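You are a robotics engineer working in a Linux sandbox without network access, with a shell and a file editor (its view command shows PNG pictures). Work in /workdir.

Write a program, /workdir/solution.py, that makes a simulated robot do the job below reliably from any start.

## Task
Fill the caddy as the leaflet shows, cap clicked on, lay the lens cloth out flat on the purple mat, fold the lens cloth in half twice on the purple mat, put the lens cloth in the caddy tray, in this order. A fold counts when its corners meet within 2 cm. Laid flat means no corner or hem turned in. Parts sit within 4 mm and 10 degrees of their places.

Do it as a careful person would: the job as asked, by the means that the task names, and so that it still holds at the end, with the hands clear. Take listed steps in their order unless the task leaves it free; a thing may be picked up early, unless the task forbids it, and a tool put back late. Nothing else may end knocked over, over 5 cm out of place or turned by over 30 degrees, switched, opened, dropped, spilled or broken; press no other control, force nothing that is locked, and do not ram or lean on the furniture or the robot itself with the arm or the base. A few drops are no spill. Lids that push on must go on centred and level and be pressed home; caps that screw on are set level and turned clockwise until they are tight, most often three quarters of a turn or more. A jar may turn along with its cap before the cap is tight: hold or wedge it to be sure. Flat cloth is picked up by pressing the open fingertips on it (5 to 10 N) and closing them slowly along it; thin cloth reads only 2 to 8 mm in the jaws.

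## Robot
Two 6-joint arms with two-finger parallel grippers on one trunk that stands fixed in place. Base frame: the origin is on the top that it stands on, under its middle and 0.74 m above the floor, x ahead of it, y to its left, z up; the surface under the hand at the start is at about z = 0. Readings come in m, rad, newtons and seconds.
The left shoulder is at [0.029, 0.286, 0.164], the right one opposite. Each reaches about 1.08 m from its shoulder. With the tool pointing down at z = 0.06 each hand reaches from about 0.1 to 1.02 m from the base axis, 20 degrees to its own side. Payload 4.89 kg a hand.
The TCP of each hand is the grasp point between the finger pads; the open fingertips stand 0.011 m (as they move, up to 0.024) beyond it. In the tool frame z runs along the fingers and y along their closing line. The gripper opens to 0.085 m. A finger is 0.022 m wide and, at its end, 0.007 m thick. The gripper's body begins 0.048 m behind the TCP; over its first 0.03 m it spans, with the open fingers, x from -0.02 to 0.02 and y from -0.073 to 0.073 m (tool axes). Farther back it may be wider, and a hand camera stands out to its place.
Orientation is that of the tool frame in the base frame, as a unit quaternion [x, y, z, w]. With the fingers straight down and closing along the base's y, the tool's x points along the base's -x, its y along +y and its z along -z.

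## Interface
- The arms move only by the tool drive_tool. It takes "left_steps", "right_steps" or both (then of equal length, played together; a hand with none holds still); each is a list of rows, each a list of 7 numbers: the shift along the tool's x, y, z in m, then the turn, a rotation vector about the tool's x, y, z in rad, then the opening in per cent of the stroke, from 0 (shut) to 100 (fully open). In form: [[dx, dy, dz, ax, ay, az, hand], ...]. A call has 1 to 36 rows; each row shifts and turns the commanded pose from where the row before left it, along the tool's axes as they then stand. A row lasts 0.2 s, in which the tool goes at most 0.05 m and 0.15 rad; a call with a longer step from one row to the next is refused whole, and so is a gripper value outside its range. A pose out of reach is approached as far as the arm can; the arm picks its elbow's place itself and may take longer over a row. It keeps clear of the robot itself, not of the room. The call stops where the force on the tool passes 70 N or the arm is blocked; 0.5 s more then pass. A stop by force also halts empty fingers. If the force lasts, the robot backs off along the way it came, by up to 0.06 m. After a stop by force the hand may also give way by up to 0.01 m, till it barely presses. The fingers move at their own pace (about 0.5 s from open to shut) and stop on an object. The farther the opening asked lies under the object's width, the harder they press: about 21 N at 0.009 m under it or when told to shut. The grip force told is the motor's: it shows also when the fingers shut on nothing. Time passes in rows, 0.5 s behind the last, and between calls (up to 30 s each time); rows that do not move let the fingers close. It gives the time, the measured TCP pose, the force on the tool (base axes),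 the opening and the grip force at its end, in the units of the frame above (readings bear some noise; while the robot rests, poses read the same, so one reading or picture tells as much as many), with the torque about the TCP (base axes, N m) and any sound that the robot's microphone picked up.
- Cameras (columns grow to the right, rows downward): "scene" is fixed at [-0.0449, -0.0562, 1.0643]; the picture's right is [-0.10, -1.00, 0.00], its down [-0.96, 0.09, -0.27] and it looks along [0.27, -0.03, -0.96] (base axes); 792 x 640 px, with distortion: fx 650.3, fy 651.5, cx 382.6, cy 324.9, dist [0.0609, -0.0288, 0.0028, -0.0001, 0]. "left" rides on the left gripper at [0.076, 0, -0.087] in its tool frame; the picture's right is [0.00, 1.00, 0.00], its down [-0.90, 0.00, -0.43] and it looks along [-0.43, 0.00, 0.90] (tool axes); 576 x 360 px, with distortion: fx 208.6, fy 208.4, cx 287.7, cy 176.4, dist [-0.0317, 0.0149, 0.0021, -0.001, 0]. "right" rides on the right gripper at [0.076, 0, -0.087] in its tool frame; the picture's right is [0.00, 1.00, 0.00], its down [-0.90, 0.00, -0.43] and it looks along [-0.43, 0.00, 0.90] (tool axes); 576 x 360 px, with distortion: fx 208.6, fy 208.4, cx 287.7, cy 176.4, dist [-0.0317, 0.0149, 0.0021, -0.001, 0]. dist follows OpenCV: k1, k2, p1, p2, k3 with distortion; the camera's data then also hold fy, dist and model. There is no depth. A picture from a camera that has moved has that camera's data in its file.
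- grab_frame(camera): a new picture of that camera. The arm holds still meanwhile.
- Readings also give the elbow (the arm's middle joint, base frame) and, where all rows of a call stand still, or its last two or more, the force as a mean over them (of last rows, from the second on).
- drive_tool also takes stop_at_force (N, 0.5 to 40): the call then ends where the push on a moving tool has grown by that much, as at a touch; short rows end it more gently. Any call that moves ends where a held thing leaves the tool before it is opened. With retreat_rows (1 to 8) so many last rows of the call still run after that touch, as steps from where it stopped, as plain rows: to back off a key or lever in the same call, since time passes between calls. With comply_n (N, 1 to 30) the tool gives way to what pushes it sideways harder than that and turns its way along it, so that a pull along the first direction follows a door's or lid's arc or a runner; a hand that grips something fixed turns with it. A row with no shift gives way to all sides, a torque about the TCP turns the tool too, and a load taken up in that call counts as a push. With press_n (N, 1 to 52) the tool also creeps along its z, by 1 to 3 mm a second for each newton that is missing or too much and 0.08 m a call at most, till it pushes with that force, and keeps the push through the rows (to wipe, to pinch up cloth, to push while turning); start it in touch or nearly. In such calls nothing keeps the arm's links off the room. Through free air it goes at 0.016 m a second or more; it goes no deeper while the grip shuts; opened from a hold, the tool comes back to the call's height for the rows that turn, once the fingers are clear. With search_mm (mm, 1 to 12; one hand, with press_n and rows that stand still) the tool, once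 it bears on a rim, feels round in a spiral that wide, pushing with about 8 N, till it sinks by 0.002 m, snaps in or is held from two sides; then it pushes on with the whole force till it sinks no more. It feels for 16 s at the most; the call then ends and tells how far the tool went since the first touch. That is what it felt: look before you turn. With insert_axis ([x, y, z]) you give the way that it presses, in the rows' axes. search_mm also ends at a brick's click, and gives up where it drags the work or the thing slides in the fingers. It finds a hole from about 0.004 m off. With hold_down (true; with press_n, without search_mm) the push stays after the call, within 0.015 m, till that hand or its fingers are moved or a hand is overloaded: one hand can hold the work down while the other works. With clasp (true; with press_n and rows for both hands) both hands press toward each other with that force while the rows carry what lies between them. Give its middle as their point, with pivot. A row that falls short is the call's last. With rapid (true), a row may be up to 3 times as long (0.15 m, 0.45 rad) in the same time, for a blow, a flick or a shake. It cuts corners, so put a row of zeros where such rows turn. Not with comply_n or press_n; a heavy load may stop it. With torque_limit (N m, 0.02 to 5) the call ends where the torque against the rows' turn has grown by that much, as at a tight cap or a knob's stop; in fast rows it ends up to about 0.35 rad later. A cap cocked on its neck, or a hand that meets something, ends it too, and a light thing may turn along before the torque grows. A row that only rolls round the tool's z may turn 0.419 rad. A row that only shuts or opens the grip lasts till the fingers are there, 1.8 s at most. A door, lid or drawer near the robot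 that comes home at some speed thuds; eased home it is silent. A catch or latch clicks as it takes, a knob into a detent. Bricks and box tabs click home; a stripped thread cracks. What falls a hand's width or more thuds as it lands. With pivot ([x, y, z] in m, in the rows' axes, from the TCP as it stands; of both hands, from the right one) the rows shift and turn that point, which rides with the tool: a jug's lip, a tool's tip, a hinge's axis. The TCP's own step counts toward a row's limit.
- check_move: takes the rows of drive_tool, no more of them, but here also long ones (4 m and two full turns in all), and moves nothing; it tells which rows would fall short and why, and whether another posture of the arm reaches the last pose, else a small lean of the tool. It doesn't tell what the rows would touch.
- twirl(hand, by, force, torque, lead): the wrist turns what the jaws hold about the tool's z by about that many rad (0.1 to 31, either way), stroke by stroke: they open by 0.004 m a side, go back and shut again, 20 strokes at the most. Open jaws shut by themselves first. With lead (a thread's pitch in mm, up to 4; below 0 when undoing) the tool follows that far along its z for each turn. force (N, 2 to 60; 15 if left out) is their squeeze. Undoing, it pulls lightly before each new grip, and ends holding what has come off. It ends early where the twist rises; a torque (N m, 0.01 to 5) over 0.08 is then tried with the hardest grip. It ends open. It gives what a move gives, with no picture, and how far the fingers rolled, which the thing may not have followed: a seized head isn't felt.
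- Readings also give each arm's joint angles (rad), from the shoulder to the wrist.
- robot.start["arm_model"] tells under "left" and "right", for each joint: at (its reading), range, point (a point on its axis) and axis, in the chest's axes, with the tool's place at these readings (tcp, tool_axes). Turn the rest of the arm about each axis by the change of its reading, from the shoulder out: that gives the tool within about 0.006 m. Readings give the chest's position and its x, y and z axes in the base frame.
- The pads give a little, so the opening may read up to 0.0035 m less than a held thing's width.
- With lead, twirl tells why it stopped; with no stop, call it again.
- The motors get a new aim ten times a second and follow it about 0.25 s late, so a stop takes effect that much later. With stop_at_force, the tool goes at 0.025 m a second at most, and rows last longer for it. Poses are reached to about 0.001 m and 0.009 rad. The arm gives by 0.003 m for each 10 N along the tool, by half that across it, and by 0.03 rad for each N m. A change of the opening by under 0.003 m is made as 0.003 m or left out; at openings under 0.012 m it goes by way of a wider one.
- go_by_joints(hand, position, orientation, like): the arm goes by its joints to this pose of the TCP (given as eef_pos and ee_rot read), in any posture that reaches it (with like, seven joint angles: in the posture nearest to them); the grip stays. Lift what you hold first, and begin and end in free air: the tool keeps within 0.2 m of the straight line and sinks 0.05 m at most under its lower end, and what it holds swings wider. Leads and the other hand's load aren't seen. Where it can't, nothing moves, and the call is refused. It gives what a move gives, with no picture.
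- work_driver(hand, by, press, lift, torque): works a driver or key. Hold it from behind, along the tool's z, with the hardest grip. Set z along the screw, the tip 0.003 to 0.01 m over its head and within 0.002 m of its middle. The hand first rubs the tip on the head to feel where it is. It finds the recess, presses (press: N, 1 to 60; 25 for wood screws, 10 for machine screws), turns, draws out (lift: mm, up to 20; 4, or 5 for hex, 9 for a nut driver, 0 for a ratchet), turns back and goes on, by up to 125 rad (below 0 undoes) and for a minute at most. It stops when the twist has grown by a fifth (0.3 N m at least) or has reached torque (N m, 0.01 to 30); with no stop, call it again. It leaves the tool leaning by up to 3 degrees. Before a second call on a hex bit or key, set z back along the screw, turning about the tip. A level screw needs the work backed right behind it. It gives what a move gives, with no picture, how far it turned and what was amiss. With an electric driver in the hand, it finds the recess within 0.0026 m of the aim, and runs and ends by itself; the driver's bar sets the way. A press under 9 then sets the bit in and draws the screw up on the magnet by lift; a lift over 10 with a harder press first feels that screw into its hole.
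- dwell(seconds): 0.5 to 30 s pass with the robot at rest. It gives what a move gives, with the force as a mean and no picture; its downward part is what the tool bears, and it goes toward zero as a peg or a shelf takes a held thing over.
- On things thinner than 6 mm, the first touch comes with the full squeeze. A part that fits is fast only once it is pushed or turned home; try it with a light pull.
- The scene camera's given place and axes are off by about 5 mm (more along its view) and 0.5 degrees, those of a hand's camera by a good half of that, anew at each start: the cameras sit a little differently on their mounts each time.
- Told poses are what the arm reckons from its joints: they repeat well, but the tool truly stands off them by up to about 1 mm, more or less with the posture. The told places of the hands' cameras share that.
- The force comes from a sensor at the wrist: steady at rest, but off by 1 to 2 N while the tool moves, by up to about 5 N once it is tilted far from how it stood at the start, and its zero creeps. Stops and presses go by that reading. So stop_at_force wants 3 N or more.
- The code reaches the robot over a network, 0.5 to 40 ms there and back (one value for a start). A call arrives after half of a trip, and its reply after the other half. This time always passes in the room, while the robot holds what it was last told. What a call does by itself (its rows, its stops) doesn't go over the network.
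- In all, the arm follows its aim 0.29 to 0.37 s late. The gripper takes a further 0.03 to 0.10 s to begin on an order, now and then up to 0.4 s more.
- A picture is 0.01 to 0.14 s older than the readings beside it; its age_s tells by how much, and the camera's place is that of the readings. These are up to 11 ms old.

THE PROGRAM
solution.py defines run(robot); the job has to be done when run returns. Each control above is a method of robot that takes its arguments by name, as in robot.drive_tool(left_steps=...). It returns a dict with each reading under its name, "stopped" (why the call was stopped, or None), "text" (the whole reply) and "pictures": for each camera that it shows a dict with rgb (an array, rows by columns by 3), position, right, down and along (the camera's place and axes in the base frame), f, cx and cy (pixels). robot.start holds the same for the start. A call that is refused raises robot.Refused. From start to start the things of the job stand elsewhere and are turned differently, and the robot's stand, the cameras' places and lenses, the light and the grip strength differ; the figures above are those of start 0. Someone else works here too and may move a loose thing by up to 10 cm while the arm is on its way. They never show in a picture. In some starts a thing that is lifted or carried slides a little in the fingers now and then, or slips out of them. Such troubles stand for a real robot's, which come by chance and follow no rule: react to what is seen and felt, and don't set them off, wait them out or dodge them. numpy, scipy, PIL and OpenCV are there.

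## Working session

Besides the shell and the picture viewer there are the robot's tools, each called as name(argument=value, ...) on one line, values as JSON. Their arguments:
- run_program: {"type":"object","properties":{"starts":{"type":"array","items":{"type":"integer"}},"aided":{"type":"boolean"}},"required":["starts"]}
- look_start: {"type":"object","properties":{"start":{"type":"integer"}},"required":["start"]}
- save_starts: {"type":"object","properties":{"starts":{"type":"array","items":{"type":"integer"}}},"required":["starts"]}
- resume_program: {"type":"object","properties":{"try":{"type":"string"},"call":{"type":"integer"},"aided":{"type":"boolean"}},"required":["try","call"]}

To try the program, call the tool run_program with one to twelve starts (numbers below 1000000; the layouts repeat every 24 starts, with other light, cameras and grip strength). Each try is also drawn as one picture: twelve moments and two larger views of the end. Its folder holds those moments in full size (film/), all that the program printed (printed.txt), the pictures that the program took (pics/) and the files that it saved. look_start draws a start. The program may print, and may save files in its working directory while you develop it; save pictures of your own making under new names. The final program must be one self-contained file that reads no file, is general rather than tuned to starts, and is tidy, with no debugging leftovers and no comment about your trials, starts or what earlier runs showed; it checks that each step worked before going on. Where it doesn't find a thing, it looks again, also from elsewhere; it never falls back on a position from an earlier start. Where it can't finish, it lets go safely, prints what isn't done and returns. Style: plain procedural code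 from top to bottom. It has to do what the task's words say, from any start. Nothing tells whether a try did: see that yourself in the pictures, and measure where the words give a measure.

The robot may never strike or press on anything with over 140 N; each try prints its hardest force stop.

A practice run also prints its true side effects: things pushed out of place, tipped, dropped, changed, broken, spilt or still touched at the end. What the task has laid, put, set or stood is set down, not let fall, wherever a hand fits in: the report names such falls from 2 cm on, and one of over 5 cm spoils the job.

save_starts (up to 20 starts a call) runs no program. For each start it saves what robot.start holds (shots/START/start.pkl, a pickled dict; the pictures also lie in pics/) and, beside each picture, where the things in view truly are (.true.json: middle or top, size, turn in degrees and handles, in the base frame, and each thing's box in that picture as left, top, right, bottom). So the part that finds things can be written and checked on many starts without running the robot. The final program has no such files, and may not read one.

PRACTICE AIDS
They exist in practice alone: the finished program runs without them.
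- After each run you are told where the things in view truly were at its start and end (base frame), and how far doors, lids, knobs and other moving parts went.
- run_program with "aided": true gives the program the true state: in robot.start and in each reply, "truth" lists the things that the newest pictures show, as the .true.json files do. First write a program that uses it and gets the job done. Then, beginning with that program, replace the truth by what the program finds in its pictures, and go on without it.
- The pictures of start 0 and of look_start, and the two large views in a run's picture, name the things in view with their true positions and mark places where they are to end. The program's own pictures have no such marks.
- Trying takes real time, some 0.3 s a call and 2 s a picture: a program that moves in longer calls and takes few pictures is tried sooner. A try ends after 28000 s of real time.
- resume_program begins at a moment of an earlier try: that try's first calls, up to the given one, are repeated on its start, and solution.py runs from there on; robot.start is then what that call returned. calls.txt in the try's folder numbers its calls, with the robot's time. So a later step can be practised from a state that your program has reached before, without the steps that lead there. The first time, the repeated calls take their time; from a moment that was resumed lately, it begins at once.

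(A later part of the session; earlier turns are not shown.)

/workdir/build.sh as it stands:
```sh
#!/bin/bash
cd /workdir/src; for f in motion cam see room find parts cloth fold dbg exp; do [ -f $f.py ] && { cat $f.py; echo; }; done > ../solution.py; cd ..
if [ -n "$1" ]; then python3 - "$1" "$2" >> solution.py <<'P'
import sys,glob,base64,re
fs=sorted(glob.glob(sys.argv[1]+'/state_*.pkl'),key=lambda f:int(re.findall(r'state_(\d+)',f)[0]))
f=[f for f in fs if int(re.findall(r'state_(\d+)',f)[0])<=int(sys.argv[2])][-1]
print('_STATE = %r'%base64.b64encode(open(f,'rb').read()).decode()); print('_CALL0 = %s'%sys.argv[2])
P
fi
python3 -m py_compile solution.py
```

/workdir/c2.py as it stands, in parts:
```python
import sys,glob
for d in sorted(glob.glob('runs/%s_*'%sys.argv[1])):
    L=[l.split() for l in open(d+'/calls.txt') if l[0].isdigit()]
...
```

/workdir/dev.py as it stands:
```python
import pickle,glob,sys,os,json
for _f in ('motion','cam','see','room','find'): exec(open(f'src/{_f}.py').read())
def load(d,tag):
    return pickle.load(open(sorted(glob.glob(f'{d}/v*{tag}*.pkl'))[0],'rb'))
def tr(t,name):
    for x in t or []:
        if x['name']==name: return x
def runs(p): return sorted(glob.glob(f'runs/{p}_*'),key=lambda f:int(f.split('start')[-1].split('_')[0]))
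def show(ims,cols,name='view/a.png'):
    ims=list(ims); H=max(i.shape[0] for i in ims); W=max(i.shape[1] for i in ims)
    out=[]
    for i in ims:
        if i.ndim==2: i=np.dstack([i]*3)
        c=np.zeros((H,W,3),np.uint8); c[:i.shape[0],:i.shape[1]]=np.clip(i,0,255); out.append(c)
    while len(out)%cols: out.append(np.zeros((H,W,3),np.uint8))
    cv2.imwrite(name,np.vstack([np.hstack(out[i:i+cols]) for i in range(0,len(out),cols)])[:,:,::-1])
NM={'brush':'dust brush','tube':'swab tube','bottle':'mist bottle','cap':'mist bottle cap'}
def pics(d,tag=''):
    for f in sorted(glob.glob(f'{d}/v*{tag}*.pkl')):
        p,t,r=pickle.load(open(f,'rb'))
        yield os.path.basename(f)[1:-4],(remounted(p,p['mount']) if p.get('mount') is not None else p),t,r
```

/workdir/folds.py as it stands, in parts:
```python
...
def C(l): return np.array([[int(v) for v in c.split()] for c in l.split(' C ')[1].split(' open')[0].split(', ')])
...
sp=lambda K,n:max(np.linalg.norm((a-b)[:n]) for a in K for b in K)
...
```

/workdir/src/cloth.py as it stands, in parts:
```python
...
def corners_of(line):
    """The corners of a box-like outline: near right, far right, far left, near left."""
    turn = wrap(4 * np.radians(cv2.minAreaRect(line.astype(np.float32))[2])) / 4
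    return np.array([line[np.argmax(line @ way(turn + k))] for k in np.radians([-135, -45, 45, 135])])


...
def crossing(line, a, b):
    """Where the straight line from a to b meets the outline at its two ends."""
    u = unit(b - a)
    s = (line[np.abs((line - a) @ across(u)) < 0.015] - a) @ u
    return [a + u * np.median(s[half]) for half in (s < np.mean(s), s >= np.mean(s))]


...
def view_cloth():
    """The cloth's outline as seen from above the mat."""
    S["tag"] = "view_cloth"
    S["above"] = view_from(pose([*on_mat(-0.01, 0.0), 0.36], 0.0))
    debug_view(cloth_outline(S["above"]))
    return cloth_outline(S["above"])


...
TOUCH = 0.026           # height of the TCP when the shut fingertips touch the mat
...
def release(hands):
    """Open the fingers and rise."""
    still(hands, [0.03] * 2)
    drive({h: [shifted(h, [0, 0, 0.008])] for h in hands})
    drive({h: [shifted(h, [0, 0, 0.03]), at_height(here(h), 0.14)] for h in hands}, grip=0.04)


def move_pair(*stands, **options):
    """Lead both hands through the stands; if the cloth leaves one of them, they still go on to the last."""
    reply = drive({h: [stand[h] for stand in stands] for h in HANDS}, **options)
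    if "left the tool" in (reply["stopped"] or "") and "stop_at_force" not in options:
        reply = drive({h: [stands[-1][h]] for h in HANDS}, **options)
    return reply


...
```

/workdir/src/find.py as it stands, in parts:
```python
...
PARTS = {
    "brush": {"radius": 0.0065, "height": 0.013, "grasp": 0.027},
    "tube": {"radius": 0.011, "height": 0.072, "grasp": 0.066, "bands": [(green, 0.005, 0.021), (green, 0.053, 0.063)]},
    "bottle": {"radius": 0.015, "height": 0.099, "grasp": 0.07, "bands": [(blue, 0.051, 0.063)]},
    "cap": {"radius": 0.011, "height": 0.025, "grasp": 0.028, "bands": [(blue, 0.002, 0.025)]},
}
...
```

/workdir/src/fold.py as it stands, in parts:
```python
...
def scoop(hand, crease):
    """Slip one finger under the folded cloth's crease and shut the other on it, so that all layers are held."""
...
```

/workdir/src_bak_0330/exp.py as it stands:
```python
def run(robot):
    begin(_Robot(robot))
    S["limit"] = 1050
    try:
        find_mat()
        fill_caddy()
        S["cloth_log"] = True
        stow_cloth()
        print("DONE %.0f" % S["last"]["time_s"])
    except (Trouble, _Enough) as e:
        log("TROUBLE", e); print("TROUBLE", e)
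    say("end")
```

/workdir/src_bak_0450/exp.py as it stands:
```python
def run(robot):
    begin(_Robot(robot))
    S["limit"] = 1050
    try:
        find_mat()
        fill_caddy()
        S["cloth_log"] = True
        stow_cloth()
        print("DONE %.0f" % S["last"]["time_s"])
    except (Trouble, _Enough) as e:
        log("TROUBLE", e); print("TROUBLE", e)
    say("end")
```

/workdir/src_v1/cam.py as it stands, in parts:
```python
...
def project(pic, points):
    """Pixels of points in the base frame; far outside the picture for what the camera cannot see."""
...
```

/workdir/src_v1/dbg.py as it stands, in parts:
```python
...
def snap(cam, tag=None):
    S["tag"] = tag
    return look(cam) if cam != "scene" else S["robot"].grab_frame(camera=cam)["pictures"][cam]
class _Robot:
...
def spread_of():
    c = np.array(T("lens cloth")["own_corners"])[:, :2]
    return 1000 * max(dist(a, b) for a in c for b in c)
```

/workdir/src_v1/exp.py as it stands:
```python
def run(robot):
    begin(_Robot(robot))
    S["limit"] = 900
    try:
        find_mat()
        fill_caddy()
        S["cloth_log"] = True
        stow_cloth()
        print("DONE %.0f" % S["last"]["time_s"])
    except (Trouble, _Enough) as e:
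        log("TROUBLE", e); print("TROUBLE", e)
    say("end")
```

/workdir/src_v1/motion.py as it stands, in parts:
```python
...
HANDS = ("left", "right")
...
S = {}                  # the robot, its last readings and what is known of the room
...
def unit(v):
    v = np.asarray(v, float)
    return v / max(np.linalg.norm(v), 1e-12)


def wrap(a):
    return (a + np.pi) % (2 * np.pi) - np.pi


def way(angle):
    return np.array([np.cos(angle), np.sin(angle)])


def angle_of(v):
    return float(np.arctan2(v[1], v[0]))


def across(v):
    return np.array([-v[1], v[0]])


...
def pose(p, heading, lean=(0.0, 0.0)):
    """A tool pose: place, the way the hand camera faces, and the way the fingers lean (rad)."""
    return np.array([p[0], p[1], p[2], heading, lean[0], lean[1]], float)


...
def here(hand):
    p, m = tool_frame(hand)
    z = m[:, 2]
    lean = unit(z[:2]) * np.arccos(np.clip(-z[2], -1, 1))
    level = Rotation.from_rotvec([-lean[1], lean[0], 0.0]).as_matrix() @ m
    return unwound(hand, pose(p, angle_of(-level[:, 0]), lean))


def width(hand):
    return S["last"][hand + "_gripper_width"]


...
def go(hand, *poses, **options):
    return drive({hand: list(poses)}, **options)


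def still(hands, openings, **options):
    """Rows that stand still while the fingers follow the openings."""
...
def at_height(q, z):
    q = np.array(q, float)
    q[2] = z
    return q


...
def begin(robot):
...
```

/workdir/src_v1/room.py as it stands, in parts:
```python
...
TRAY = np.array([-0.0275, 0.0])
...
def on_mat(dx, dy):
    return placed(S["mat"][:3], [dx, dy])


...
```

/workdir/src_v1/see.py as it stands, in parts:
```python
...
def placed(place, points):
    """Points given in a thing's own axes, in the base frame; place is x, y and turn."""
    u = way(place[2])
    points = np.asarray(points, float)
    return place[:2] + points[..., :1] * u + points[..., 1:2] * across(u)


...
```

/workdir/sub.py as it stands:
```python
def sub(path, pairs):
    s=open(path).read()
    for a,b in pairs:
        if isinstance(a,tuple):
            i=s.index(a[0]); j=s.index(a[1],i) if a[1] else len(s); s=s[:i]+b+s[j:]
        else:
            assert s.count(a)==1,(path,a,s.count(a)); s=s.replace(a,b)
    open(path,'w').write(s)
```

```bash
cd /workdir && cat > exp_base.py <<'E'
def corners(tag):
    K = 1000 * np.array(T("lens cloth")["own_corners"])[S["idx"]]
    return "%-6s" % tag + " | ".join("%3.0f %3.0f" % tuple(k[:2]) for k in (K - K[1])[[0, 2, 3]]) + " z" + " ".join("%2.0f" % z for z in K[:, 2]) + " <%.0f>" % spread_of() + " L+ %.0f" % (K[1, 1] - 1000 * here("right")[1])
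def setup(robot):
    begin(_Robot(robot)); S["cloth_log"] = True
    S["grip"] = {h: 0.0 for h in HANDS}
    if T("purple mat") is None: still(HANDS, [0.0])
    m, c = T("purple mat"), T("cleaning caddy")
    S["mat"] = np.array([*m["top"][:2], np.radians(m["yaw"] + 90), 0.336, 0.36])
    S["caddy"] = np.array([*c["centre"][:2], np.radians(c["yaw"] + 90)]) if c else np.array([*on_mat(-0.03, -0.292), 0.0])
    S["done"] = list(PARTS)
    K = np.array(T("lens cloth")["own_corners"]); o = np.argsort(K[:, 1])
    S["idx"] = [*o[2:][np.argsort(K[o[2:], 0])], *o[:2][np.argsort(K[o[:2], 0])][::-1]]
    print(corners("held"), "w %.1f %.1f" % (1000 * width("left"), 1000 * width("right")))
def stander(crease, drag):
    held = {h: here(h) for h in HANDS}
    a, b = (q[:2] for q in held.values())
    turn = wrap(2 * (angle_of(across(drag)) - angle_of(a - b))) / 2
    spin = np.array([0, 0, turn])
    def stand(back, z):
        return {h: pose([*(crease - back * drag + placed(spin, q[:2] - (a + b) / 2)), z], q[3] + turn, placed(spin, q[4:])) for h, q in held.items()}
    return held, stand
def usual_lay(sweep=0.24):
    held, stand = stander(on_mat(-0.02, -0.06), way(S["mat"][2] - np.pi / 2))
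    move_pair({h: at_height(q, 0.17) for h, q in held.items()}, stand(sweep, 0.17), step=0.02, hold=2); print(corners("hang"))
    move_pair(stand(sweep - 0.03, 0.15), stand(sweep - 0.1, 0.13), step=0.03, hold=2); print(corners("a"))
    move_pair(stand(sweep - 0.15, 0.11), step=0.015, hold=2); print(corners("b"))
    move_pair(stand(0.02, 0.05), stand(0.0, TOUCH + 0.005), step=0.015); print(corners("laid"))
def take():
    line = view_cloth()
    c = corners_of(line)
    edge, far = crossing(line, (c[0] + c[1]) / 2, (c[2] + c[3]) / 2)
    inward = unit(far - edge)
    crease = (edge, inward, angle_of(-across(inward)))
    print(scoop("right", crease), corners("scoop"), "w %.1f" % (1000 * width("right")))
    return crease
E
cat exp_base.py > src/exp.py; cat >> src/exp.py <<'E'
def run(robot):
    setup(robot)
    usual_lay()
    release(HANDS); print(corners("rel"))
    edge, inward, heading = take()
    for back, z in ((0.02, 0.08), (0.04, 0.11), (0.06, 0.13), (0.08, 0.145)):
        go("right", pose([*(edge + back * inward), z], heading), step=0.015, hold=1); print(corners("up%.0f" % (1000 * z)))
    for back, z in ((0.02, 0.125), (-0.04, 0.1), (-0.1, 0.075)):
        go("right", pose([*(edge + back * inward), z], heading), step=0.015, hold=1); print(corners("dn%.0f" % (1000 * z)))
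    go("right", *[pose([*placed(S["caddy"], TRAY + [0.0, y]), z], S["caddy"][2]) for y, z in ((-0.05, 0.065), (-0.058, TOUCH + 0.008))], step=0.012)
    print(corners("tray"))
E
./build.sh
```

```text
(no output)
```

resume_program(try="runs/071_start123", call=301, aided=true)

```text
start 123: the program ran to its end; ended at 608 s after 22 calls; force stops 0; side effects: polishing cloth is still touched; picture: runs/073_start123/film.png
truly, at the start (base frame, m): dust brush middle [0.438, 0.175, 0.007], turned -121.0 degrees; swab tube middle [0.224, 0.145, 0.036], turned 155.0 degrees; mist bottle middle [0.3, 0.14, 0.05], turned 97.0 degrees; mist bottle cap middle [0.162, 0.276, 0.013], turned -120.0 degrees; lens cloth middle [0.086, 0.16, 0.017], its own corners [[0.177, 0.115, 0.001], [0.164, 0.2, 0.015], [0.027, 0.153, 0.001], [0.049, 0.06, 0.001]], 26% lying open; purple mat top [0.38, -0.09, 0.002], turned -90.0 degrees; caddy tray top [0.322, -0.382, 0.004], turned -90.0 degrees; leaflet middle [0.645, -0.45, 0.133], turned -90.0 degrees; cleaning caddy middle [0.35, -0.382, 0.01], turned -90.0 degrees; thumb nut middle [0.485, 0.39, 0.009], turned -90.0 degrees; top pad middle [0.42, 0.365, 0.006], turned -90.0 degrees; thumb nut middle [0.485, 0.442, 0.009], turned -90.0 degrees
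truly, at the end (base frame, m): dust brush middle [0.446, -0.386, 0.022], turned -91.0 degrees; swab tube middle [0.446, -0.459, 0.04], turned 124.0 degrees; mist bottle cap middle [0.448, -0.31, 0.094], turned 154.0 degrees; lens cloth middle [0.325, -0.383, 0.01], its own corners [[0.399, -0.323, 0.005], [0.369, -0.338, 0.007], [0.392, -0.321, 0.016], [0.394, -0.321, 0.014]], 25% lying open; purple mat top [0.38, -0.09, 0.002], turned -90.0 degrees; caddy tray top [0.325, -0.383, 0.004], turned -91.0 degrees; cleaning caddy middle [0.353, -0.383, 0.01], turned -91.0 degrees; top pad middle [0.42, 0.365, 0.006], turned -90.0 degrees; thumb nut middle [0.485, 0.39, 0.009], turned -90.0 degrees; leaflet middle [0.645, -0.45, 0.133], turned -90.0 degrees; thumb nut middle [0.485, 0.442, 0.009], turned -90.0 degrees; pressure plate middle [0.295, 0.38, 0.02], turned -90.0 degrees; thumb nut middle [0.485, 0.494, 0.009], turned -90.0 degrees; new screen middle [0.42, 0.508, 0.01], turned -90.0 degrees; thumb nut middle [0.485, 0.546, 0.009], turned -90.0 degrees; leaflet middle [0.637, 0.58, 0.133], turned -90.0 degrees
held   -8   2 |   0 -243 | -12 -238 z13 12  3  5 <245> L+ 119 w 2.0 2.4
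hang   -8   1 |   0 -35 | -25 -23 z22 22 20 24 <37> L+ 16
a      -8   3 |  -1  -9 | -28 -30 z10 11  3 14 <41> L+ 66
b      -8   3 |  -2  -5 | -29 -27 z11 12  3 11 <40> L+ 87
laid   -9   2 |   7   0 | -23 -14 z16 16  3  5 <33> L+ 121
rel    -7   2 |   7   0 | -24 -15 z15 14  3  5 <34> L+ 123
True scoop  -4   2 |   7  -2 | -24 -17 z14 13  3  5 <34> L+ 130 w 3.3
up80   -4   1 |   6  -2 | -25 -17 z14 13  3  5 <34> L+ 100
up110  -4   1 |   6  -4 | -26 -18 z11 10  3  6 <35> L+ 80
up130  -4   2 |   6  -6 | -26 -19 z 9  8  3 10 <35> L+ 63
up145  -3   2 |   6  -9 | -26 -19 z 8  8  3 16 <34> L+ 45
dn125  -3   2 |   5  -7 | -28 -20 z10 10  3 10 <35> L+ 64
dn100  -3   2 |   6  -3 | -27 -19 z14 13  3  6 <37> L+ 86
dn75   -3   1 |   6  -2 | -26 -18 z15 14  3  5 <36> L+ 101
tray   -2   0 |   5  -2 | -25 -17 z16 14  5  7 <34> L+ 119
```

```bash
nproc
```

```text
2
```

```bash
cd /workdir && cat exp_base.py > src/exp.py; cat >> src/exp.py <<'E'
def run(robot):
    setup(robot)
    held, stand = stander(on_mat(-0.02, -0.06), way(S["mat"][2] - np.pi / 2))
    snap("left", "held")
    for z in (0.09, 0.12, 0.145, 0.17):
        move_pair({h: at_height(q, z) for h, q in held.items()}, step=0.02); snap("left", "z%d" % (1000 * z)); print(corners("z%.0f" % (1000 * z)))
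    move_pair(stand(0.24, 0.17), step=0.02, hold=2); snap("left", "hang"); print(corners("hang"))
E
./build.sh
```

```text
(no output)
```

resume_program(try="runs/071_start123", call=301, aided=true)

```text
start 123: the program crashed; ended at 566 s after 1 calls; force stops 0; side effects: polishing cloth is still touched; picture: runs/074_start123/film.png
truly, at the start (base frame, m): dust brush middle [0.438, 0.175, 0.007], turned -121.0 degrees; swab tube middle [0.224, 0.145, 0.036], turned 155.0 degrees; mist bottle middle [0.3, 0.14, 0.05], turned 97.0 degrees; mist bottle cap middle [0.162, 0.276, 0.013], turned -120.0 degrees; lens cloth middle [0.086, 0.16, 0.017], its own corners [[0.177, 0.115, 0.001], [0.164, 0.2, 0.015], [0.027, 0.153, 0.001], [0.049, 0.06, 0.001]], 26% lying open; purple mat top [0.38, -0.09, 0.002], turned -90.0 degrees; caddy tray top [0.322, -0.382, 0.004], turned -90.0 degrees; leaflet middle [0.645, -0.45, 0.133], turned -90.0 degrees; cleaning caddy middle [0.35, -0.382, 0.01], turned -90.0 degrees; thumb nut middle [0.485, 0.39, 0.009], turned -90.0 degrees; top pad middle [0.42, 0.365, 0.006], turned -90.0 degrees; thumb nut middle [0.485, 0.442, 0.009], turned -90.0 degrees
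truly, at the end (base frame, m): dust brush middle [0.446, -0.386, 0.022], turned -91.0 degrees; swab tube middle [0.446, -0.459, 0.04], turned 124.0 degrees; mist bottle middle [0.448, -0.31, 0.054], turned 40.0 degrees; mist bottle cap middle [0.448, -0.31, 0.094], turned 154.0 degrees; lens cloth middle [0.364, -0.07, 0.009], its own corners [[0.434, -0.195, 0.003], [0.422, -0.19, 0.005], [0.426, 0.05, 0.013], [0.434, 0.048, 0.012]], 47% lying open; caddy tray top [0.325, -0.383, 0.004], turned -91.0 degrees; cleaning caddy middle [0.353, -0.383, 0.01], turned -91.0 degrees; leaflet middle [0.645, -0.45, 0.133], turned -90.0 degrees; top pad middle [0.42, 0.365, 0.006], turned -90.0 degrees
Traceback (most recent call last):
  File "solution.py", line 1951, in run
    setup(robot)
    ~~~~~^^^^^^^
  File "solution.py", line 1922, in setup
    S["mat"] = np.array([*m["top"][:2], np.radians(m["yaw"] + 90), 0.336, 0.36])
                          ~^^^^^^^
TypeError: 'NoneType' object is not subscriptable
```

```bash
cd /workdir; cat > lv.py <<'E'
from dev import *
d=sorted(glob.glob('runs/%s_*'%sys.argv[1]))[0]
ims=[]
for n,p,t,r in pics(d,'left'):
    im=p['rgb'].copy(); K=np.array(tr(t,'lens cloth')['own_corners'])
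    im=cv2.resize(im[60:300,128:448],None,fx=2,fy=2,interpolation=cv2.INTER_CUBIC)
    for k,(u,v) in enumerate(project(p,K)):
        cv2.circle(im,(int(2*(u-128)),int(2*(v-60))),3,[(255,0,0),(0,255,0),(0,0,255),(255,255,255)][k],1)
    cv2.putText(im,n,(5,15),0,.5,(255,255,255)); ims.append(im)
show(ims,3)
E
python3 lv.py 074
```

```text
Traceback (most recent call last):
  File "/workdir/lv.py", line 10, in <module>
    show(ims,3)
    ~~~~^^^^^^^
  File "/workdir/dev.py", line 10, in show
    ims=list(ims); H=max(i.shape[0] for i in ims); W=max(i.shape[1] for i in ims)
                     ~~~^^^^^^^^^^^^^^^^^^^^^^^^^
ValueError: max() iterable argument is empty
```

View /workdir/view/a.png

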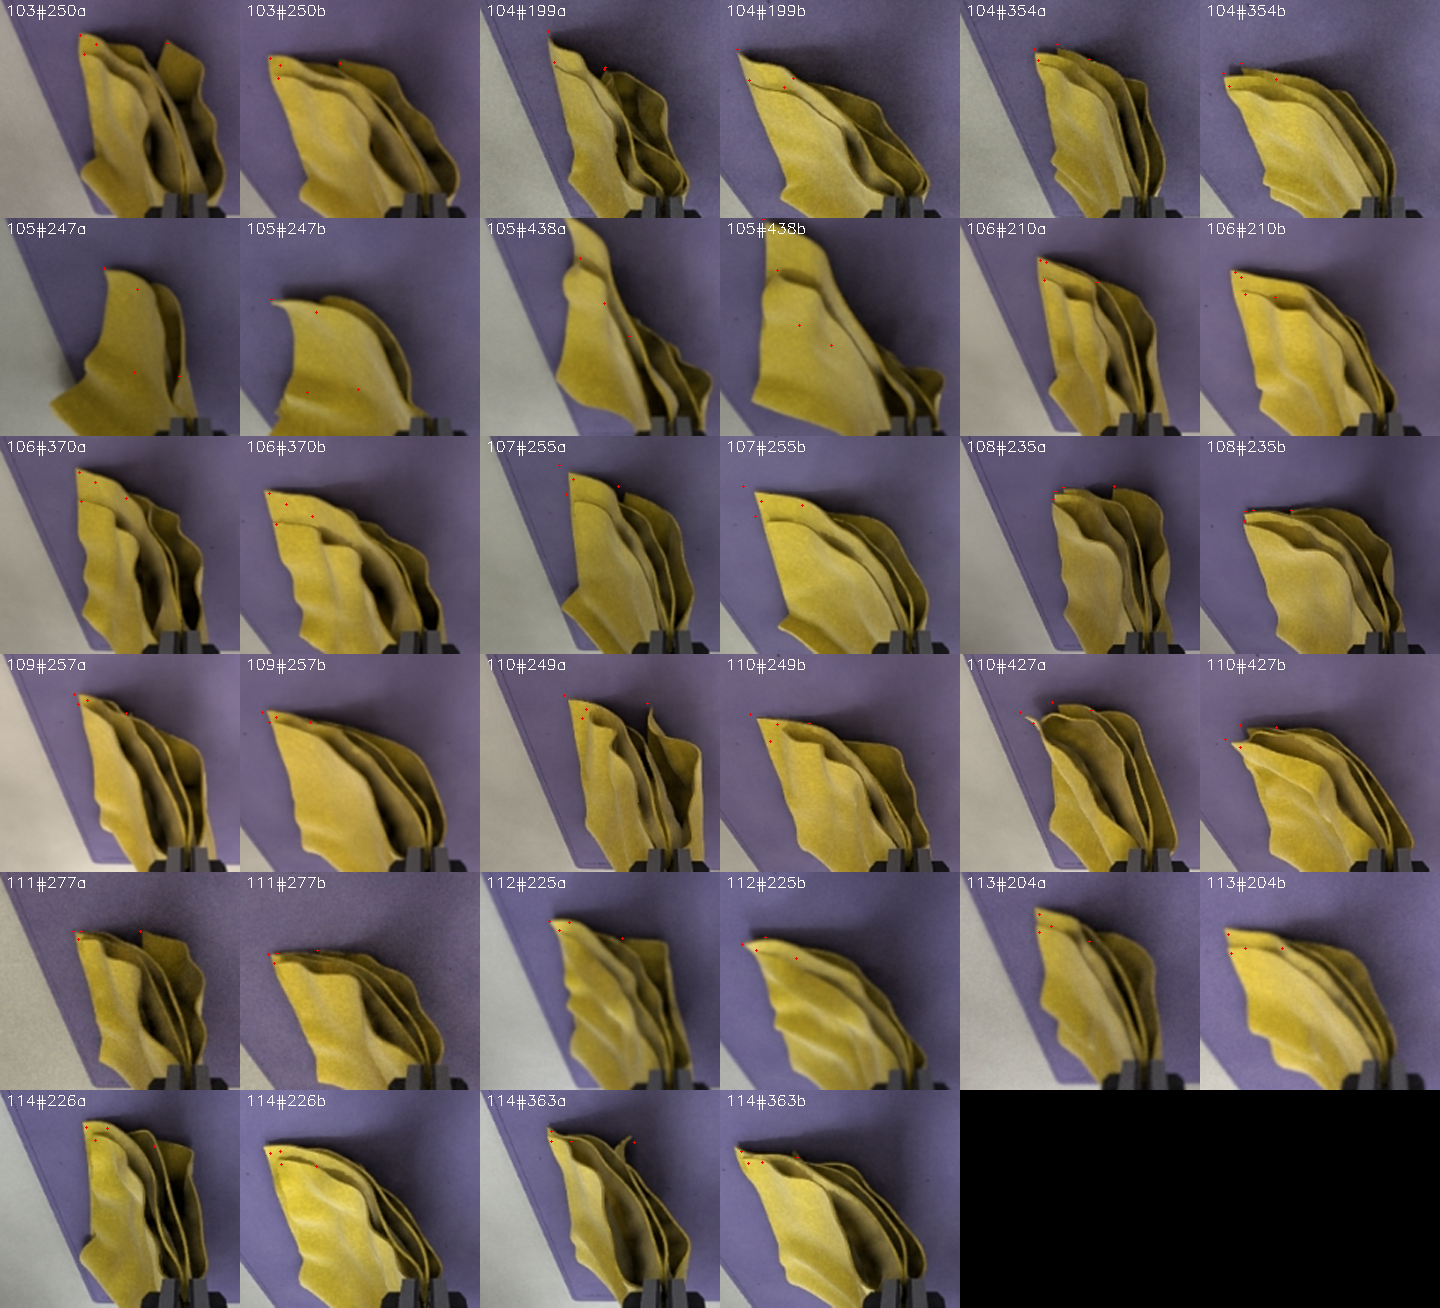

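```bash
cd /workdir && python3 - <<'E'
from sub import sub
sub('exp_base.py',[(('    if T("purple mat") is None','    S["done"] = list(PARTS)'),'''    if T("lens cloth") is None: still(HANDS, [0.0])
    S["mat"] = np.array([0.38, -0.09, 0.0, 0.336, 0.36]); S["caddy"] = np.array([0.353, -0.383, -0.017])
''')])
E
grep -n "done" exp_base.py; cat exp_base.py > src/exp.py; cat >> src/exp.py <<'E'
def run(robot):
    setup(robot)
    held, stand = stander(on_mat(-0.02, -0.06), way(S["mat"][2] - np.pi / 2))
    snap("left", "held")
    for z in (0.09, 0.12, 0.145, 0.17):
        move_pair({h: at_height(q, z) for h, q in held.items()}, step=0.02); snap("left", "z%d" % (1000 * z)); print(corners("z%.0f" % (1000 * z)))
    move_pair(stand(0.24, 0.17), step=0.02, hold=2); snap("left", "hang"); print(corners("hang"))
E
./build.sh; sed -n 1,14p src/exp.py
```

```text
9:    S["done"] = list(PARTS)
def corners(tag):
    K = 1000 * np.array(T("lens cloth")["own_corners"])[S["idx"]]
    return "%-6s" % tag + " | ".join("%3.0f %3.0f" % tuple(k[:2]) for k in (K - K[1])[[0, 2, 3]]) + " z" + " ".join("%2.0f" % z for z in K[:, 2]) + " <%.0f>" % spread_of() + " L+ %.0f" % (K[1, 1] - 1000 * here("right")[1])
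def setup(robot):
    begin(_Robot(robot)); S["cloth_log"] = True
    S["grip"] = {h: 0.0 for h in HANDS}
    if T("lens cloth") is None: still(HANDS, [0.0])
    S["mat"] = np.array([0.38, -0.09, 0.0, 0.336, 0.36]); S["caddy"] = np.array([0.353, -0.383, -0.017])
    S["done"] = list(PARTS)
    K = np.array(T("lens cloth")["own_corners"]); o = np.argsort(K[:, 1])
    S["idx"] = [*o[2:][np.argsort(K[o[2:], 0])], *o[:2][np.argsort(K[o[:2], 0])][::-1]]
    print(corners("held"), "w %.1f %.1f" % (1000 * width("left"), 1000 * width("right")))
def stander(crease, drag):
    held = {h: here(h) for h in HANDS}
```

resume_program(try="runs/071_start123", call=301, aided=true)

```text
start 123: the program ran to its end; ended at 573 s after 11 calls; force stops 0; side effects: polishing cloth is still touched; picture: runs/075_start123/film.png
truly, at the start (base frame, m): dust brush middle [0.438, 0.175, 0.007], turned -121.0 degrees; swab tube middle [0.224, 0.145, 0.036], turned 155.0 degrees; mist bottle middle [0.3, 0.14, 0.05], turned 97.0 degrees; mist bottle cap middle [0.162, 0.276, 0.013], turned -120.0 degrees; lens cloth middle [0.086, 0.16, 0.017], its own corners [[0.177, 0.115, 0.001], [0.164, 0.2, 0.015], [0.027, 0.153, 0.001], [0.049, 0.06, 0.001]], 26% lying open; purple mat top [0.38, -0.09, 0.002], turned -90.0 degrees; caddy tray top [0.322, -0.382, 0.004], turned -90.0 degrees; leaflet middle [0.645, -0.45, 0.133], turned -90.0 degrees; cleaning caddy middle [0.35, -0.382, 0.01], turned -90.0 degrees; thumb nut middle [0.485, 0.39, 0.009], turned -90.0 degrees; top pad middle [0.42, 0.365, 0.006], turned -90.0 degrees; thumb nut middle [0.485, 0.442, 0.009], turned -90.0 degrees
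truly, at the end (base frame, m): dust brush middle [0.446, -0.386, 0.022], turned -91.0 degrees; swab tube middle [0.446, -0.459, 0.04], turned 124.0 degrees; mist bottle middle [0.448, -0.31, 0.054], turned 40.0 degrees; mist bottle cap middle [0.448, -0.31, 0.094], turned 154.0 degrees; lens cloth middle [0.351, 0.09, 0.084], its own corners [[0.419, 0.068, 0.02], [0.395, 0.079, 0.023], [0.41, 0.105, 0.022], [0.419, 0.104, 0.021]], 11% lying open; purple mat top [0.38, -0.09, 0.002], turned -90.0 degrees; caddy tray top [0.325, -0.383, 0.004], turned -91.0 degrees; top pad middle [0.42, 0.365, 0.006], turned -90.0 degrees; pressure plate middle [0.295, 0.38, 0.02], turned -90.0 degrees; thumb nut middle [0.485, 0.39, 0.009], turned -90.0 degrees; thumb nut middle [0.485, 0.442, 0.009], turned -90.0 degrees; thumb nut middle [0.485, 0.494, 0.009], turned -90.0 degrees; new screen middle [0.42, 0.508, 0.01], turned -90.0 degrees
held   -8   2 |   0 -243 | -12 -238 z13 12  3  5 <245> L+ 119 w 2.0 2.4
z90    -8   0 |   1 -203 | -12 -197 z10 10  3  5 <203> L+ 100
z120   -7   0 |   1 -149 | -12 -144 z 9  8  3  5 <149> L+ 73
z145   -8   1 |   0 -85 | -15 -82 z 9  8  3  9 <86> L+ 38
z170   -8   0 |   0 -35 | -23 -24 z22 22 20 23 <36> L+ 12
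hang   -9   1 |   0 -36 | -24 -25 z22 21 20 23 <38> L+ 14
```

```bash
cd /workdir; python3 lv.py 075
```

```text
(no output)
```

View /workdir/view/a.png

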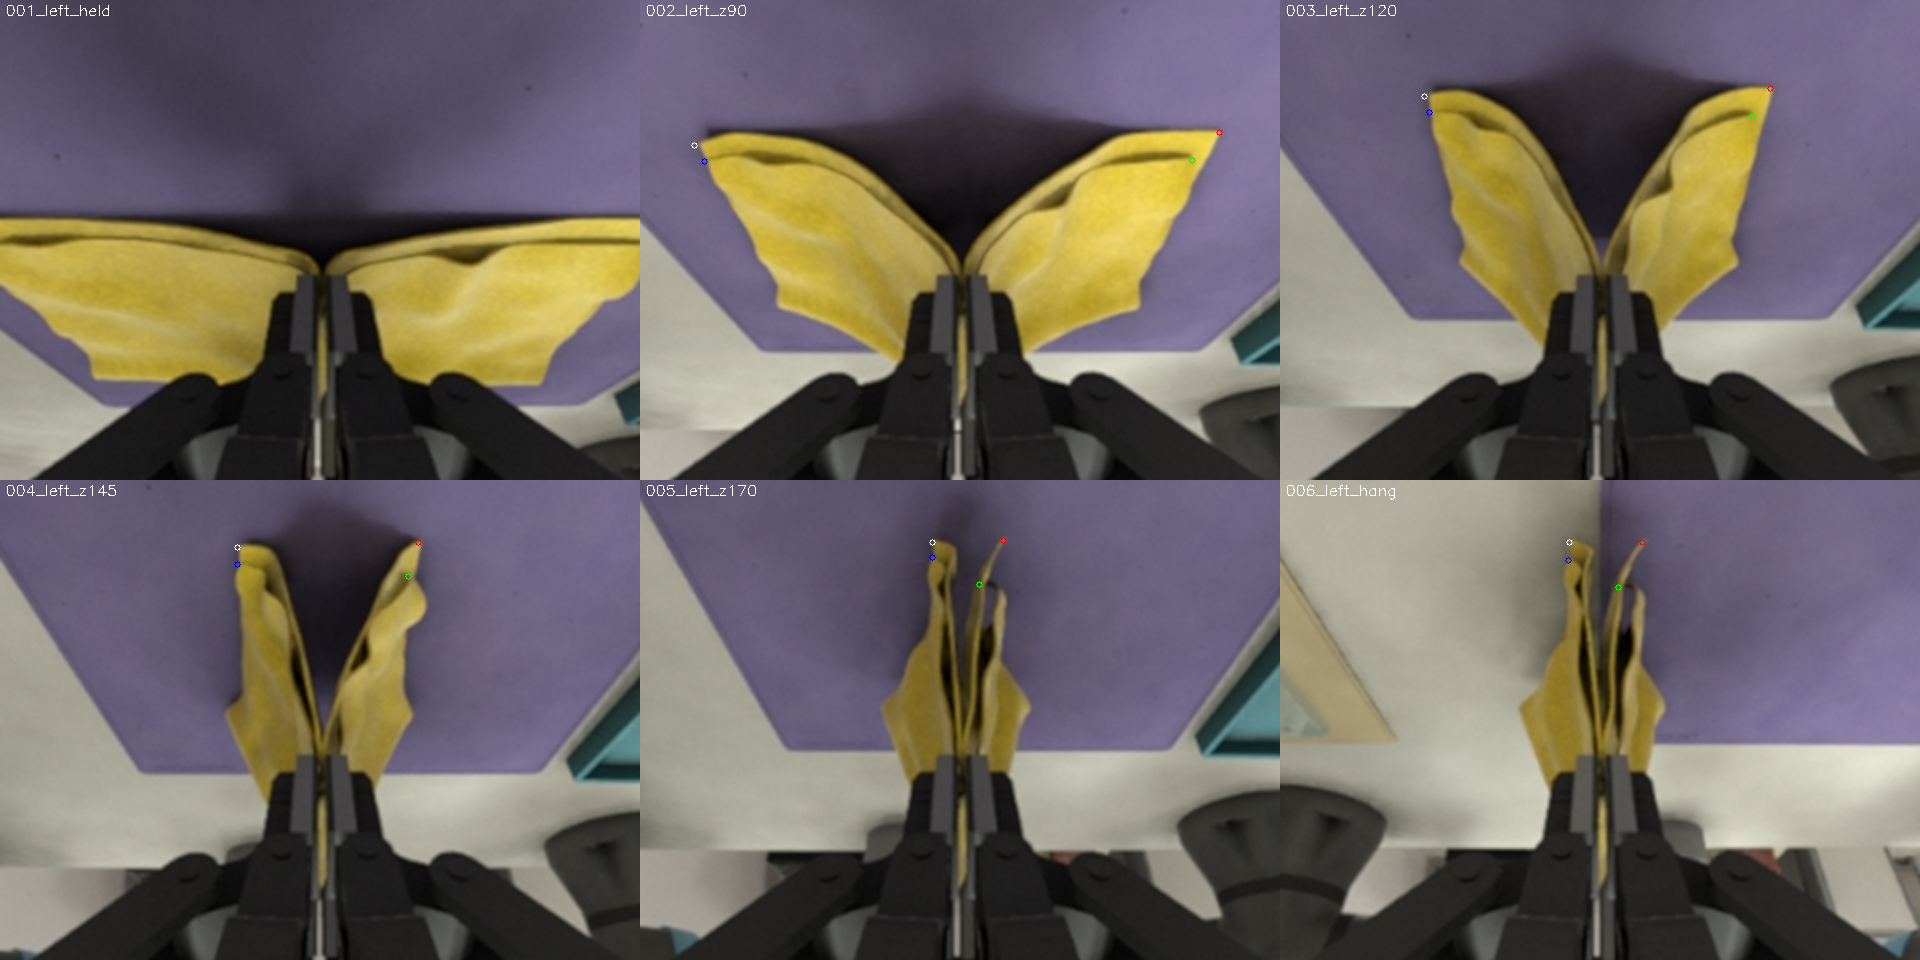

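```bash
cd /workdir && cat folds.py | head -20; cat > hk.py <<'E'
import sys,glob,re,numpy as np
from folds import C,sp
rows=[]
for d in sorted(glob.glob('runs/0[3-7]*_start*')):
    try: L=[l for l in open(d+'/log.txt') if l.startswith('[') and ' C ' in l]
    except: continue
    if int(d[5:8])<39: continue
    tags=[l[1:l.find(']')] for l in L]
    for i,t in enumerate(tags):
        if t!='held' or 'strip' not in tags[max(0,i-5):i]: continue
        K=C(L[i]); o=np.argsort(K[:,1]); idx=[*o[2:][np.argsort(K[o[2:],0])],*o[:2][np.argsort(K[o[:2],0])][::-1]]
        j=i+1; ev={}
        while j<len(tags) and tags[j] not in('held','pinch','far'):
            k=re.sub(r'\d','',tags[j]); 
            if k not in ev: ev[k]=(C(L[j])[idx],L[j])
            j+=1
        if 'hang' not in ev or 'laid' not in ev: continue
        # fold 1 hang
        h1=[m for m in range(i) if tags[m].startswith('hang')]
        f=[m for m in range(i) if tags[m]=='far']
        H1=C(L[h1[-1]])[idx] if h1 else None
        m=re.search(r'l (-?\d+) (-?\d+) (-?\d+) h.*r (-?\d+) (-?\d+) (-?\d+)',L[h1[-1]]) if h1 else None
        r1=np.array([int(v) for v in m.groups()]).reshape(2,3) if m else None
        F=C(L[f[-1]])[idx] if f else None
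        K=K[idx]; H=ev['hang'][0]; A=ev['laid'][0]; E=(ev.get('tray') or ev.get('quarter') or ev['laid'])[0]
        m=re.search(r'l (-?\d+) (-?\d+) (-?\d+) h',ev['hang'][1]); lh=np.array([int(v) for v in m.groups()])
        s='%s %3s %4s'%(d[5:8],d.split('start')[-1],L[i].split()[1])
        s+=' flat z U%2d L%2d'%(F[3,2],F[2,2]) if F is not None else ' '*15
        s+=' |h1 U%3d %3d %3d L%3d %3d %3d'%(*(H1[3]-r1[1]),*(H1[2]-r1[1])) if r1 is not None else ' '*30
        s+=' |held %3d %3d z%2d %2d'%(*(K[3]-K[2])[:2],K[3,2],K[2,2])
        s+=' |h2 U%3d %3d %3d L%3d %3d %3d'%(*(H[3]-lh),*(H[2]-lh))
        s+=' |laid U%3d %3d L%3d %3d U+%3d %3d|%2d %2d'%(*(A[3]-A[1])[:2],*(A[2]-A[1])[:2],*(A[0]-A[1])[:2],sp(A,2),sp(E,2))
        rows.append((np.hypot(*(A[3]-A[1])[:2]),np.hypot(*(A[0]-A[1])[:2]),s))
print(len(rows))
for a,b,s in sorted(rows,reverse=True):
    if b<25: print(s)
E
python3 hk.py | cut -c1-175 | awk 'NR<=34 || NR%4==0'
```

```text
# folds.py PREFIXES: per fold attempt, corner offsets after fold 1 and fold 2
import sys,glob,re,numpy as np
def C(l): return np.array([[int(v) for v in c.split()] for c in l.split(' C ')[1].split(' open')[0].split(', ')])
def attempts(d):
    out=[]; cur=None; lack=None
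    for l in open(d+'/log.txt'):
        if l.startswith('   area') and float(l.split()[1])>0.9: lack=l.split(None,1)[1].strip()
        if l.startswith('[strip]') and ' C ' in l: cur={'one':C(l),'lack':lack}
        if l.startswith('[quarter]') and cur: cur['two']=C(l); out.append(cur)
        if l.startswith('[tray]') and out: out[-1]['tray']=C(l)
    for a in out:
        K=a['one']; o=np.argsort(K[:,1])
        a['idx']=[*o[2:][np.argsort(K[o[2:],0])],*o[:2][np.argsort(K[o[:2],0])][::-1]]
    return out
sp=lambda K,n:max(np.linalg.norm((a-b)[:n]) for a in K for b in K)
if __name__=='__main__':
  for p in sys.argv[1].split(','):
    for d in sorted(glob.glob(f'runs/{p}_*'),key=lambda f:int(f.split('start')[-1].split('_')[0])):
        for a in attempts(d):
            U,L,l,u=a['one'][a['idx']]; f=lambda v:'%3d %3d'%tuple(v[:2])
64
051  87 #237 flat z U 4 L 3 |h1 U 17 -16 -146 L  2  -8 -144 |held -12  -3 z 8  9 |h2 U-58 -16 -165 L-42 -20 -163 |laid U-88  39 L-69  33 U+-10  -6|96 96
066  98 #411 flat z U 3 L17 |h1 U -6  -7 -146 L-10 -11 -147 |held  -3   7 z 5  3 |h2 U 16  17 -119 L 20  29 -140 |laid U 75 -47 L 83  -9 U+ -1  -5|88 88
066  90 #352 flat z U 3 L 5 |h1 U -7  -9 -149 L -8 -14 -145 |held -11  13 z 6 13 |h2 U-16 -10 -123 L-10 -21 -147 |laid U-14 -47 L -7  -8 U+ -5 -10|49 32
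039  70 #370 flat z U 3 L 9 |h1 U  9  -9 -145 L -6 -14 -145 |held  -7   5 z 6  3 |h2 U -3 -33 -135 L  4   6 -151 |laid U-13 -43 L  1   0 U+ -6   1|45 17
066  96 #371 flat z U 3 L 8 |h1 U 10 -12 -147 L-15 -10 -148 |held  -6   5 z 7  3 |h2 U-24  -8 -143 L  5  10 -149 |laid U-36 -17 L -1  -3 U+-11  -7|39 21
051  85 #232 flat z U 3 L 9 |h1 U  1 -10 -149 L -4 -13 -145 |held  -6   3 z 9  3 |h2 U -9  -9 -142 L -1  -8 -150 |laid U-10 -37 L -1   0 U+ -5   1|38 36
066  92 #224 flat z U 3 L 5 |h1 U  3 -17 -147 L-28  -5 -144 |held  -4   1 z 5  3 |h2 U -2   0 -142 L  5  15 -148 |laid U -6 -31 L -5  -2 U+ -5 -12|31 14
066 101 #440 flat z U 3 L 5 |h1 U -4   7 -143 L -7 -12 -149 |held -10  16 z 5  3 |h2 U -8  -1 -133 L  3   0 -150 |laid U  3 -31 L  7  -6 U+-24  -5|37 39
066  91 #212 flat z U11 L 5 |h1 U 25  -8 -144 L  5 -11 -151 |held  -8  10 z14  6 |h2 U -7 -25 -137 L  6   0 -151 |laid U-20 -15 L -1   0 U+-10  -4|25 13
051  86 #242 flat z U 5 L 5 |h1 U  7 -12 -149 L -6 -16 -148 |held  -7   4 z10  5 |h2 U  1 -13 -137 L  0   8 -148 |laid U  7 -23 L 10  -7 U+  0  -2|24 16
039  61 #217 flat z U 3 L 6 |h1 U -1  -9 -149 L -7 -12 -149 |held  -6   4 z 9  6 |h2 U  3 -12 -134 L  2 -14 -150 |laid U  7 -21 L  0  -2 U+ -8   2|27 19
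039  76 #184 flat z U 4 L 3 |h1 U 12 -11 -149 L  3 -15 -148 |held  -2  11 z 5  4 |h2 U  4 -26 -135 L 11 -12 -150 |laid U-16 -14 L-14  -5 U+ -6  -1|21 18
066  96 #239 flat z U 3 L 3 |h1 U 12 -13 -148 L 10  -9 -147 |held  -6   1 z 9 10 |h2 U-13 -15 -142 L  5 -17 -147 |laid U-20  -7 L -5  -2 U+-19 -11|21 21
069 104 #198 flat z U 6 L 4 |h1 U  2 -13 -144 L  3  -9 -144 |held  -3  -2 z12 13 |h2 U-14  -4 -141 L-11  -4 -139 |laid U-21   2 L-28   1 U+-19  -5|28 27
039  69 #556 flat z U11 L 5 |h1 U -4  -6 -138 L  2 -12 -149 |held  -8   0 z10 17 |h2 U-11   1 -145 L -5 -10 -141 |laid U-17  -6 L -9 -17 U+-17  -7|19 18
066  93 #480 flat z U 3 L17 |h1 U 12 -11 -150 L -8  -8 -144 |held  -4   4 z11  3 |h2 U  3 -11 -138 L  2   4 -148 |laid U -9 -15 L -6  -8 U+-14  -5|17 12
066  93 #295 flat z U 5 L 3 |h1 U 11 -14 -148 L -4  -7 -150 |held  -4  -3 z10 10 |h2 U -5 -24 -137 L -4 -15 -135 |laid U-16  -5 L-21  -8 U+-15  -8|22 22
051  77 #288 flat z U 4 L 8 |h1 U 16 -12 -147 L-14  -8 -148 |held  -8   3 z 8  7 |h2 U -4 -17 -144 L  7   2 -148 |laid U -3 -16 L  4 -11 U+ -6  -6|16 13
039  68 #252 flat z U 5 L 4 |h1 U  7 -16 -147 L  1 -12 -149 |held  -2   7 z13  4 |h2 U  1 -20 -139 L  0 -13 -151 |laid U  2 -16 L -5  -2 U+ -8  -9|16 15
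066 100 #224 flat z U 8 L 3 |h1 U 10 -13 -148 L  4  -4 -145 |held  -2  -4 z14 13 |h2 U  6 -37 -126 L -6 -25 -136 |laid U  0 -16 L-10   0 U+  7 -22|27 26
069 106 #369 flat z U 4 L 3 |h1 U 19 -12 -148 L  9  -8 -149 |held -10  -2 z 8  4 |h2 U-14  -6 -149 L  0   1 -148 |laid U-15  -1 L -8  -1 U+-22   1|22 27
069 109 #256 flat z U 7 L 8 |h1 U 17 -18 -142 L  3  -9 -149 |held -10  -3 z12  3 |h2 U -9 -17 -147 L  5  -8 -149 |laid U -1 -15 L -2  -2 U+ -6  -5|15 11
039  69 #200 flat z U 3 L 4 |h1 U  5  -8 -150 L  3 -11 -150 |held  -7   1 z 5  3 |h2 U-13   1 -148 L -7   4 -152 |laid U-14  -5 L-12  -1 U+-20  -9|21 21
051  75 #257 flat z U 7 L 8 |h1 U  3 -13 -148 L-10  -9 -148 |held  -3   2 z10  3 |h2 U -8 -10 -144 L-10   2 -150 |laid U-10  -9 L-13   0 U+-10  -1|13 13
051  84 #216 flat z U 5 L 3 |h1 U  0 -13 -147 L -2  -9 -147 |held  -9  -1 z 6  7 |h2 U -9  -7 -145 L -2  -3 -149 |laid U-10  -8 L -3  -2 U+ -9  -3|12 14
039  74 #513 flat z U 3 L14 |h1 U 11 -12 -147 L-15  -8 -146 |held  -9   3 z 7  3 |h2 U -3 -14 -139 L -7  12 -148 |laid U -4 -12 L-11  -1 U+ -9  -7|13 12
051  89 #237 flat z U 3 L 3 |h1 U  8 -10 -147 L  9   2 -148 |held  -6   5 z 8 10 |h2 U -2 -12 -137 L  4 -22 -142 |laid U -3 -12 L  1  -1 U+-12   0|15 15
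066  99 #215 flat z U 3 L 3 |h1 U  0 -10 -148 L -5 -18 -149 |held  -8   6 z 5  3 |h2 U-15   2 -143 L  5  12 -150 |laid U -5 -11 L  4  -2 U+-11  -2|15 15
066  95 #219 flat z U 5 L 9 |h1 U  7 -13 -146 L -9 -11 -146 |held  -9   2 z 7  3 |h2 U -5 -16 -140 L  2 -16 -149 |laid U -8  -9 L -8   1 U+-13  -2|13 14
066 102 #232 flat z U12 L 3 |h1 U 12 -13 -149 L  7  -8 -151 |held  -9   5 z16 13 |h2 U -6 -10 -139 L  7 -11 -145 |laid U -8  -9 L  0  -2 U+ -7 -10|12 20
069 114 #362 flat z U 9 L13 |h1 U 26 -11 -143 L -9 -10 -149 |held  -5   3 z14  3 |h2 U  1 -25 -140 L  4  -3 -149 |laid U  1 -12 L -3  -3 U+ -3 -10|12 11
066 100 #381 flat z U 3 L 3 |h1 U -2 -13 -147 L -3 -11 -145 |held  -7   0 z 6  7 |h2 U -4  -6 -144 L  2 -11 -148 |laid U -7  -9 L -2  -1 U+-15  -3|15 14
069 103 #249 flat z U 4 L 3 |h1 U 14 -12 -147 L  4 -16 -148 |held  -8   4 z 9  6 |h2 U  0 -21 -136 L  9  -3 -150 |laid U -3 -11 L -2   0 U+-10  -3|11 16
069 107 #254 flat z U 6 L 3 |h1 U 19 -15 -146 L 17  -9 -149 |held -10   0 z 9  4 |h2 U -5 -14 -143 L  6 -16 -146 |laid U -5 -10 L -6  -1 U+-17  -4|17 15
039  56 #229 flat z U 3 L 3 |h1 U 11  -8 -144 L 11 -12 -148 |held  -4   8 z10 11 |h2 U -4 -11 -143 L -1 -11 -141 |laid U -9  -5 L -9 -13 U+-11  -5|15 21
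051  87 #486 flat z U 3 L 6 |h1 U  8 -12 -150 L  0 -11 -148 |held  -6   2 z 7  3 |h2 U -3   7 -142 L  1  12 -149 |laid U -3  -9 L  1  -3 U+-16 -10|18 17
039  72 #235 flat z U 3 L 3 |h1 U  2 -10 -150 L  1  -9 -147 |held  -4   1 z 6  5 |h2 U  5  -6 -137 L -1  -8 -150 |laid U  0  -9 L -3   0 U+-13  -3|14 15
069 111 #276 flat z U 3 L 3 |h1 U  4 -13 -148 L  2 -15 -149 |held  -9   3 z 6  5 |h2 U-18  -9 -149 L -7 -12 -154 |laid U  2  -7 L  3  -2 U+ -1  -7| 7 13
039  88 #259 flat z U 3 L 3 |h1 U 14   6 -143 L 10  -9 -148 |held  -2  -2 z15 16 |h2 U  0 -16 -142 L -1  -9 -137 |laid U -5  -1 L -8 -38 U+ -9  -3|38 42
051  81 #292 flat z U 3 L 3 |h1 U  1  -9 -150 L -1 -16 -147 |held  -3   6 z 5  3 |h2 U  0  -6 -137 L -3  -5 -153 |laid U  1   1 L  0  14 U+ -3   5|14 13
```

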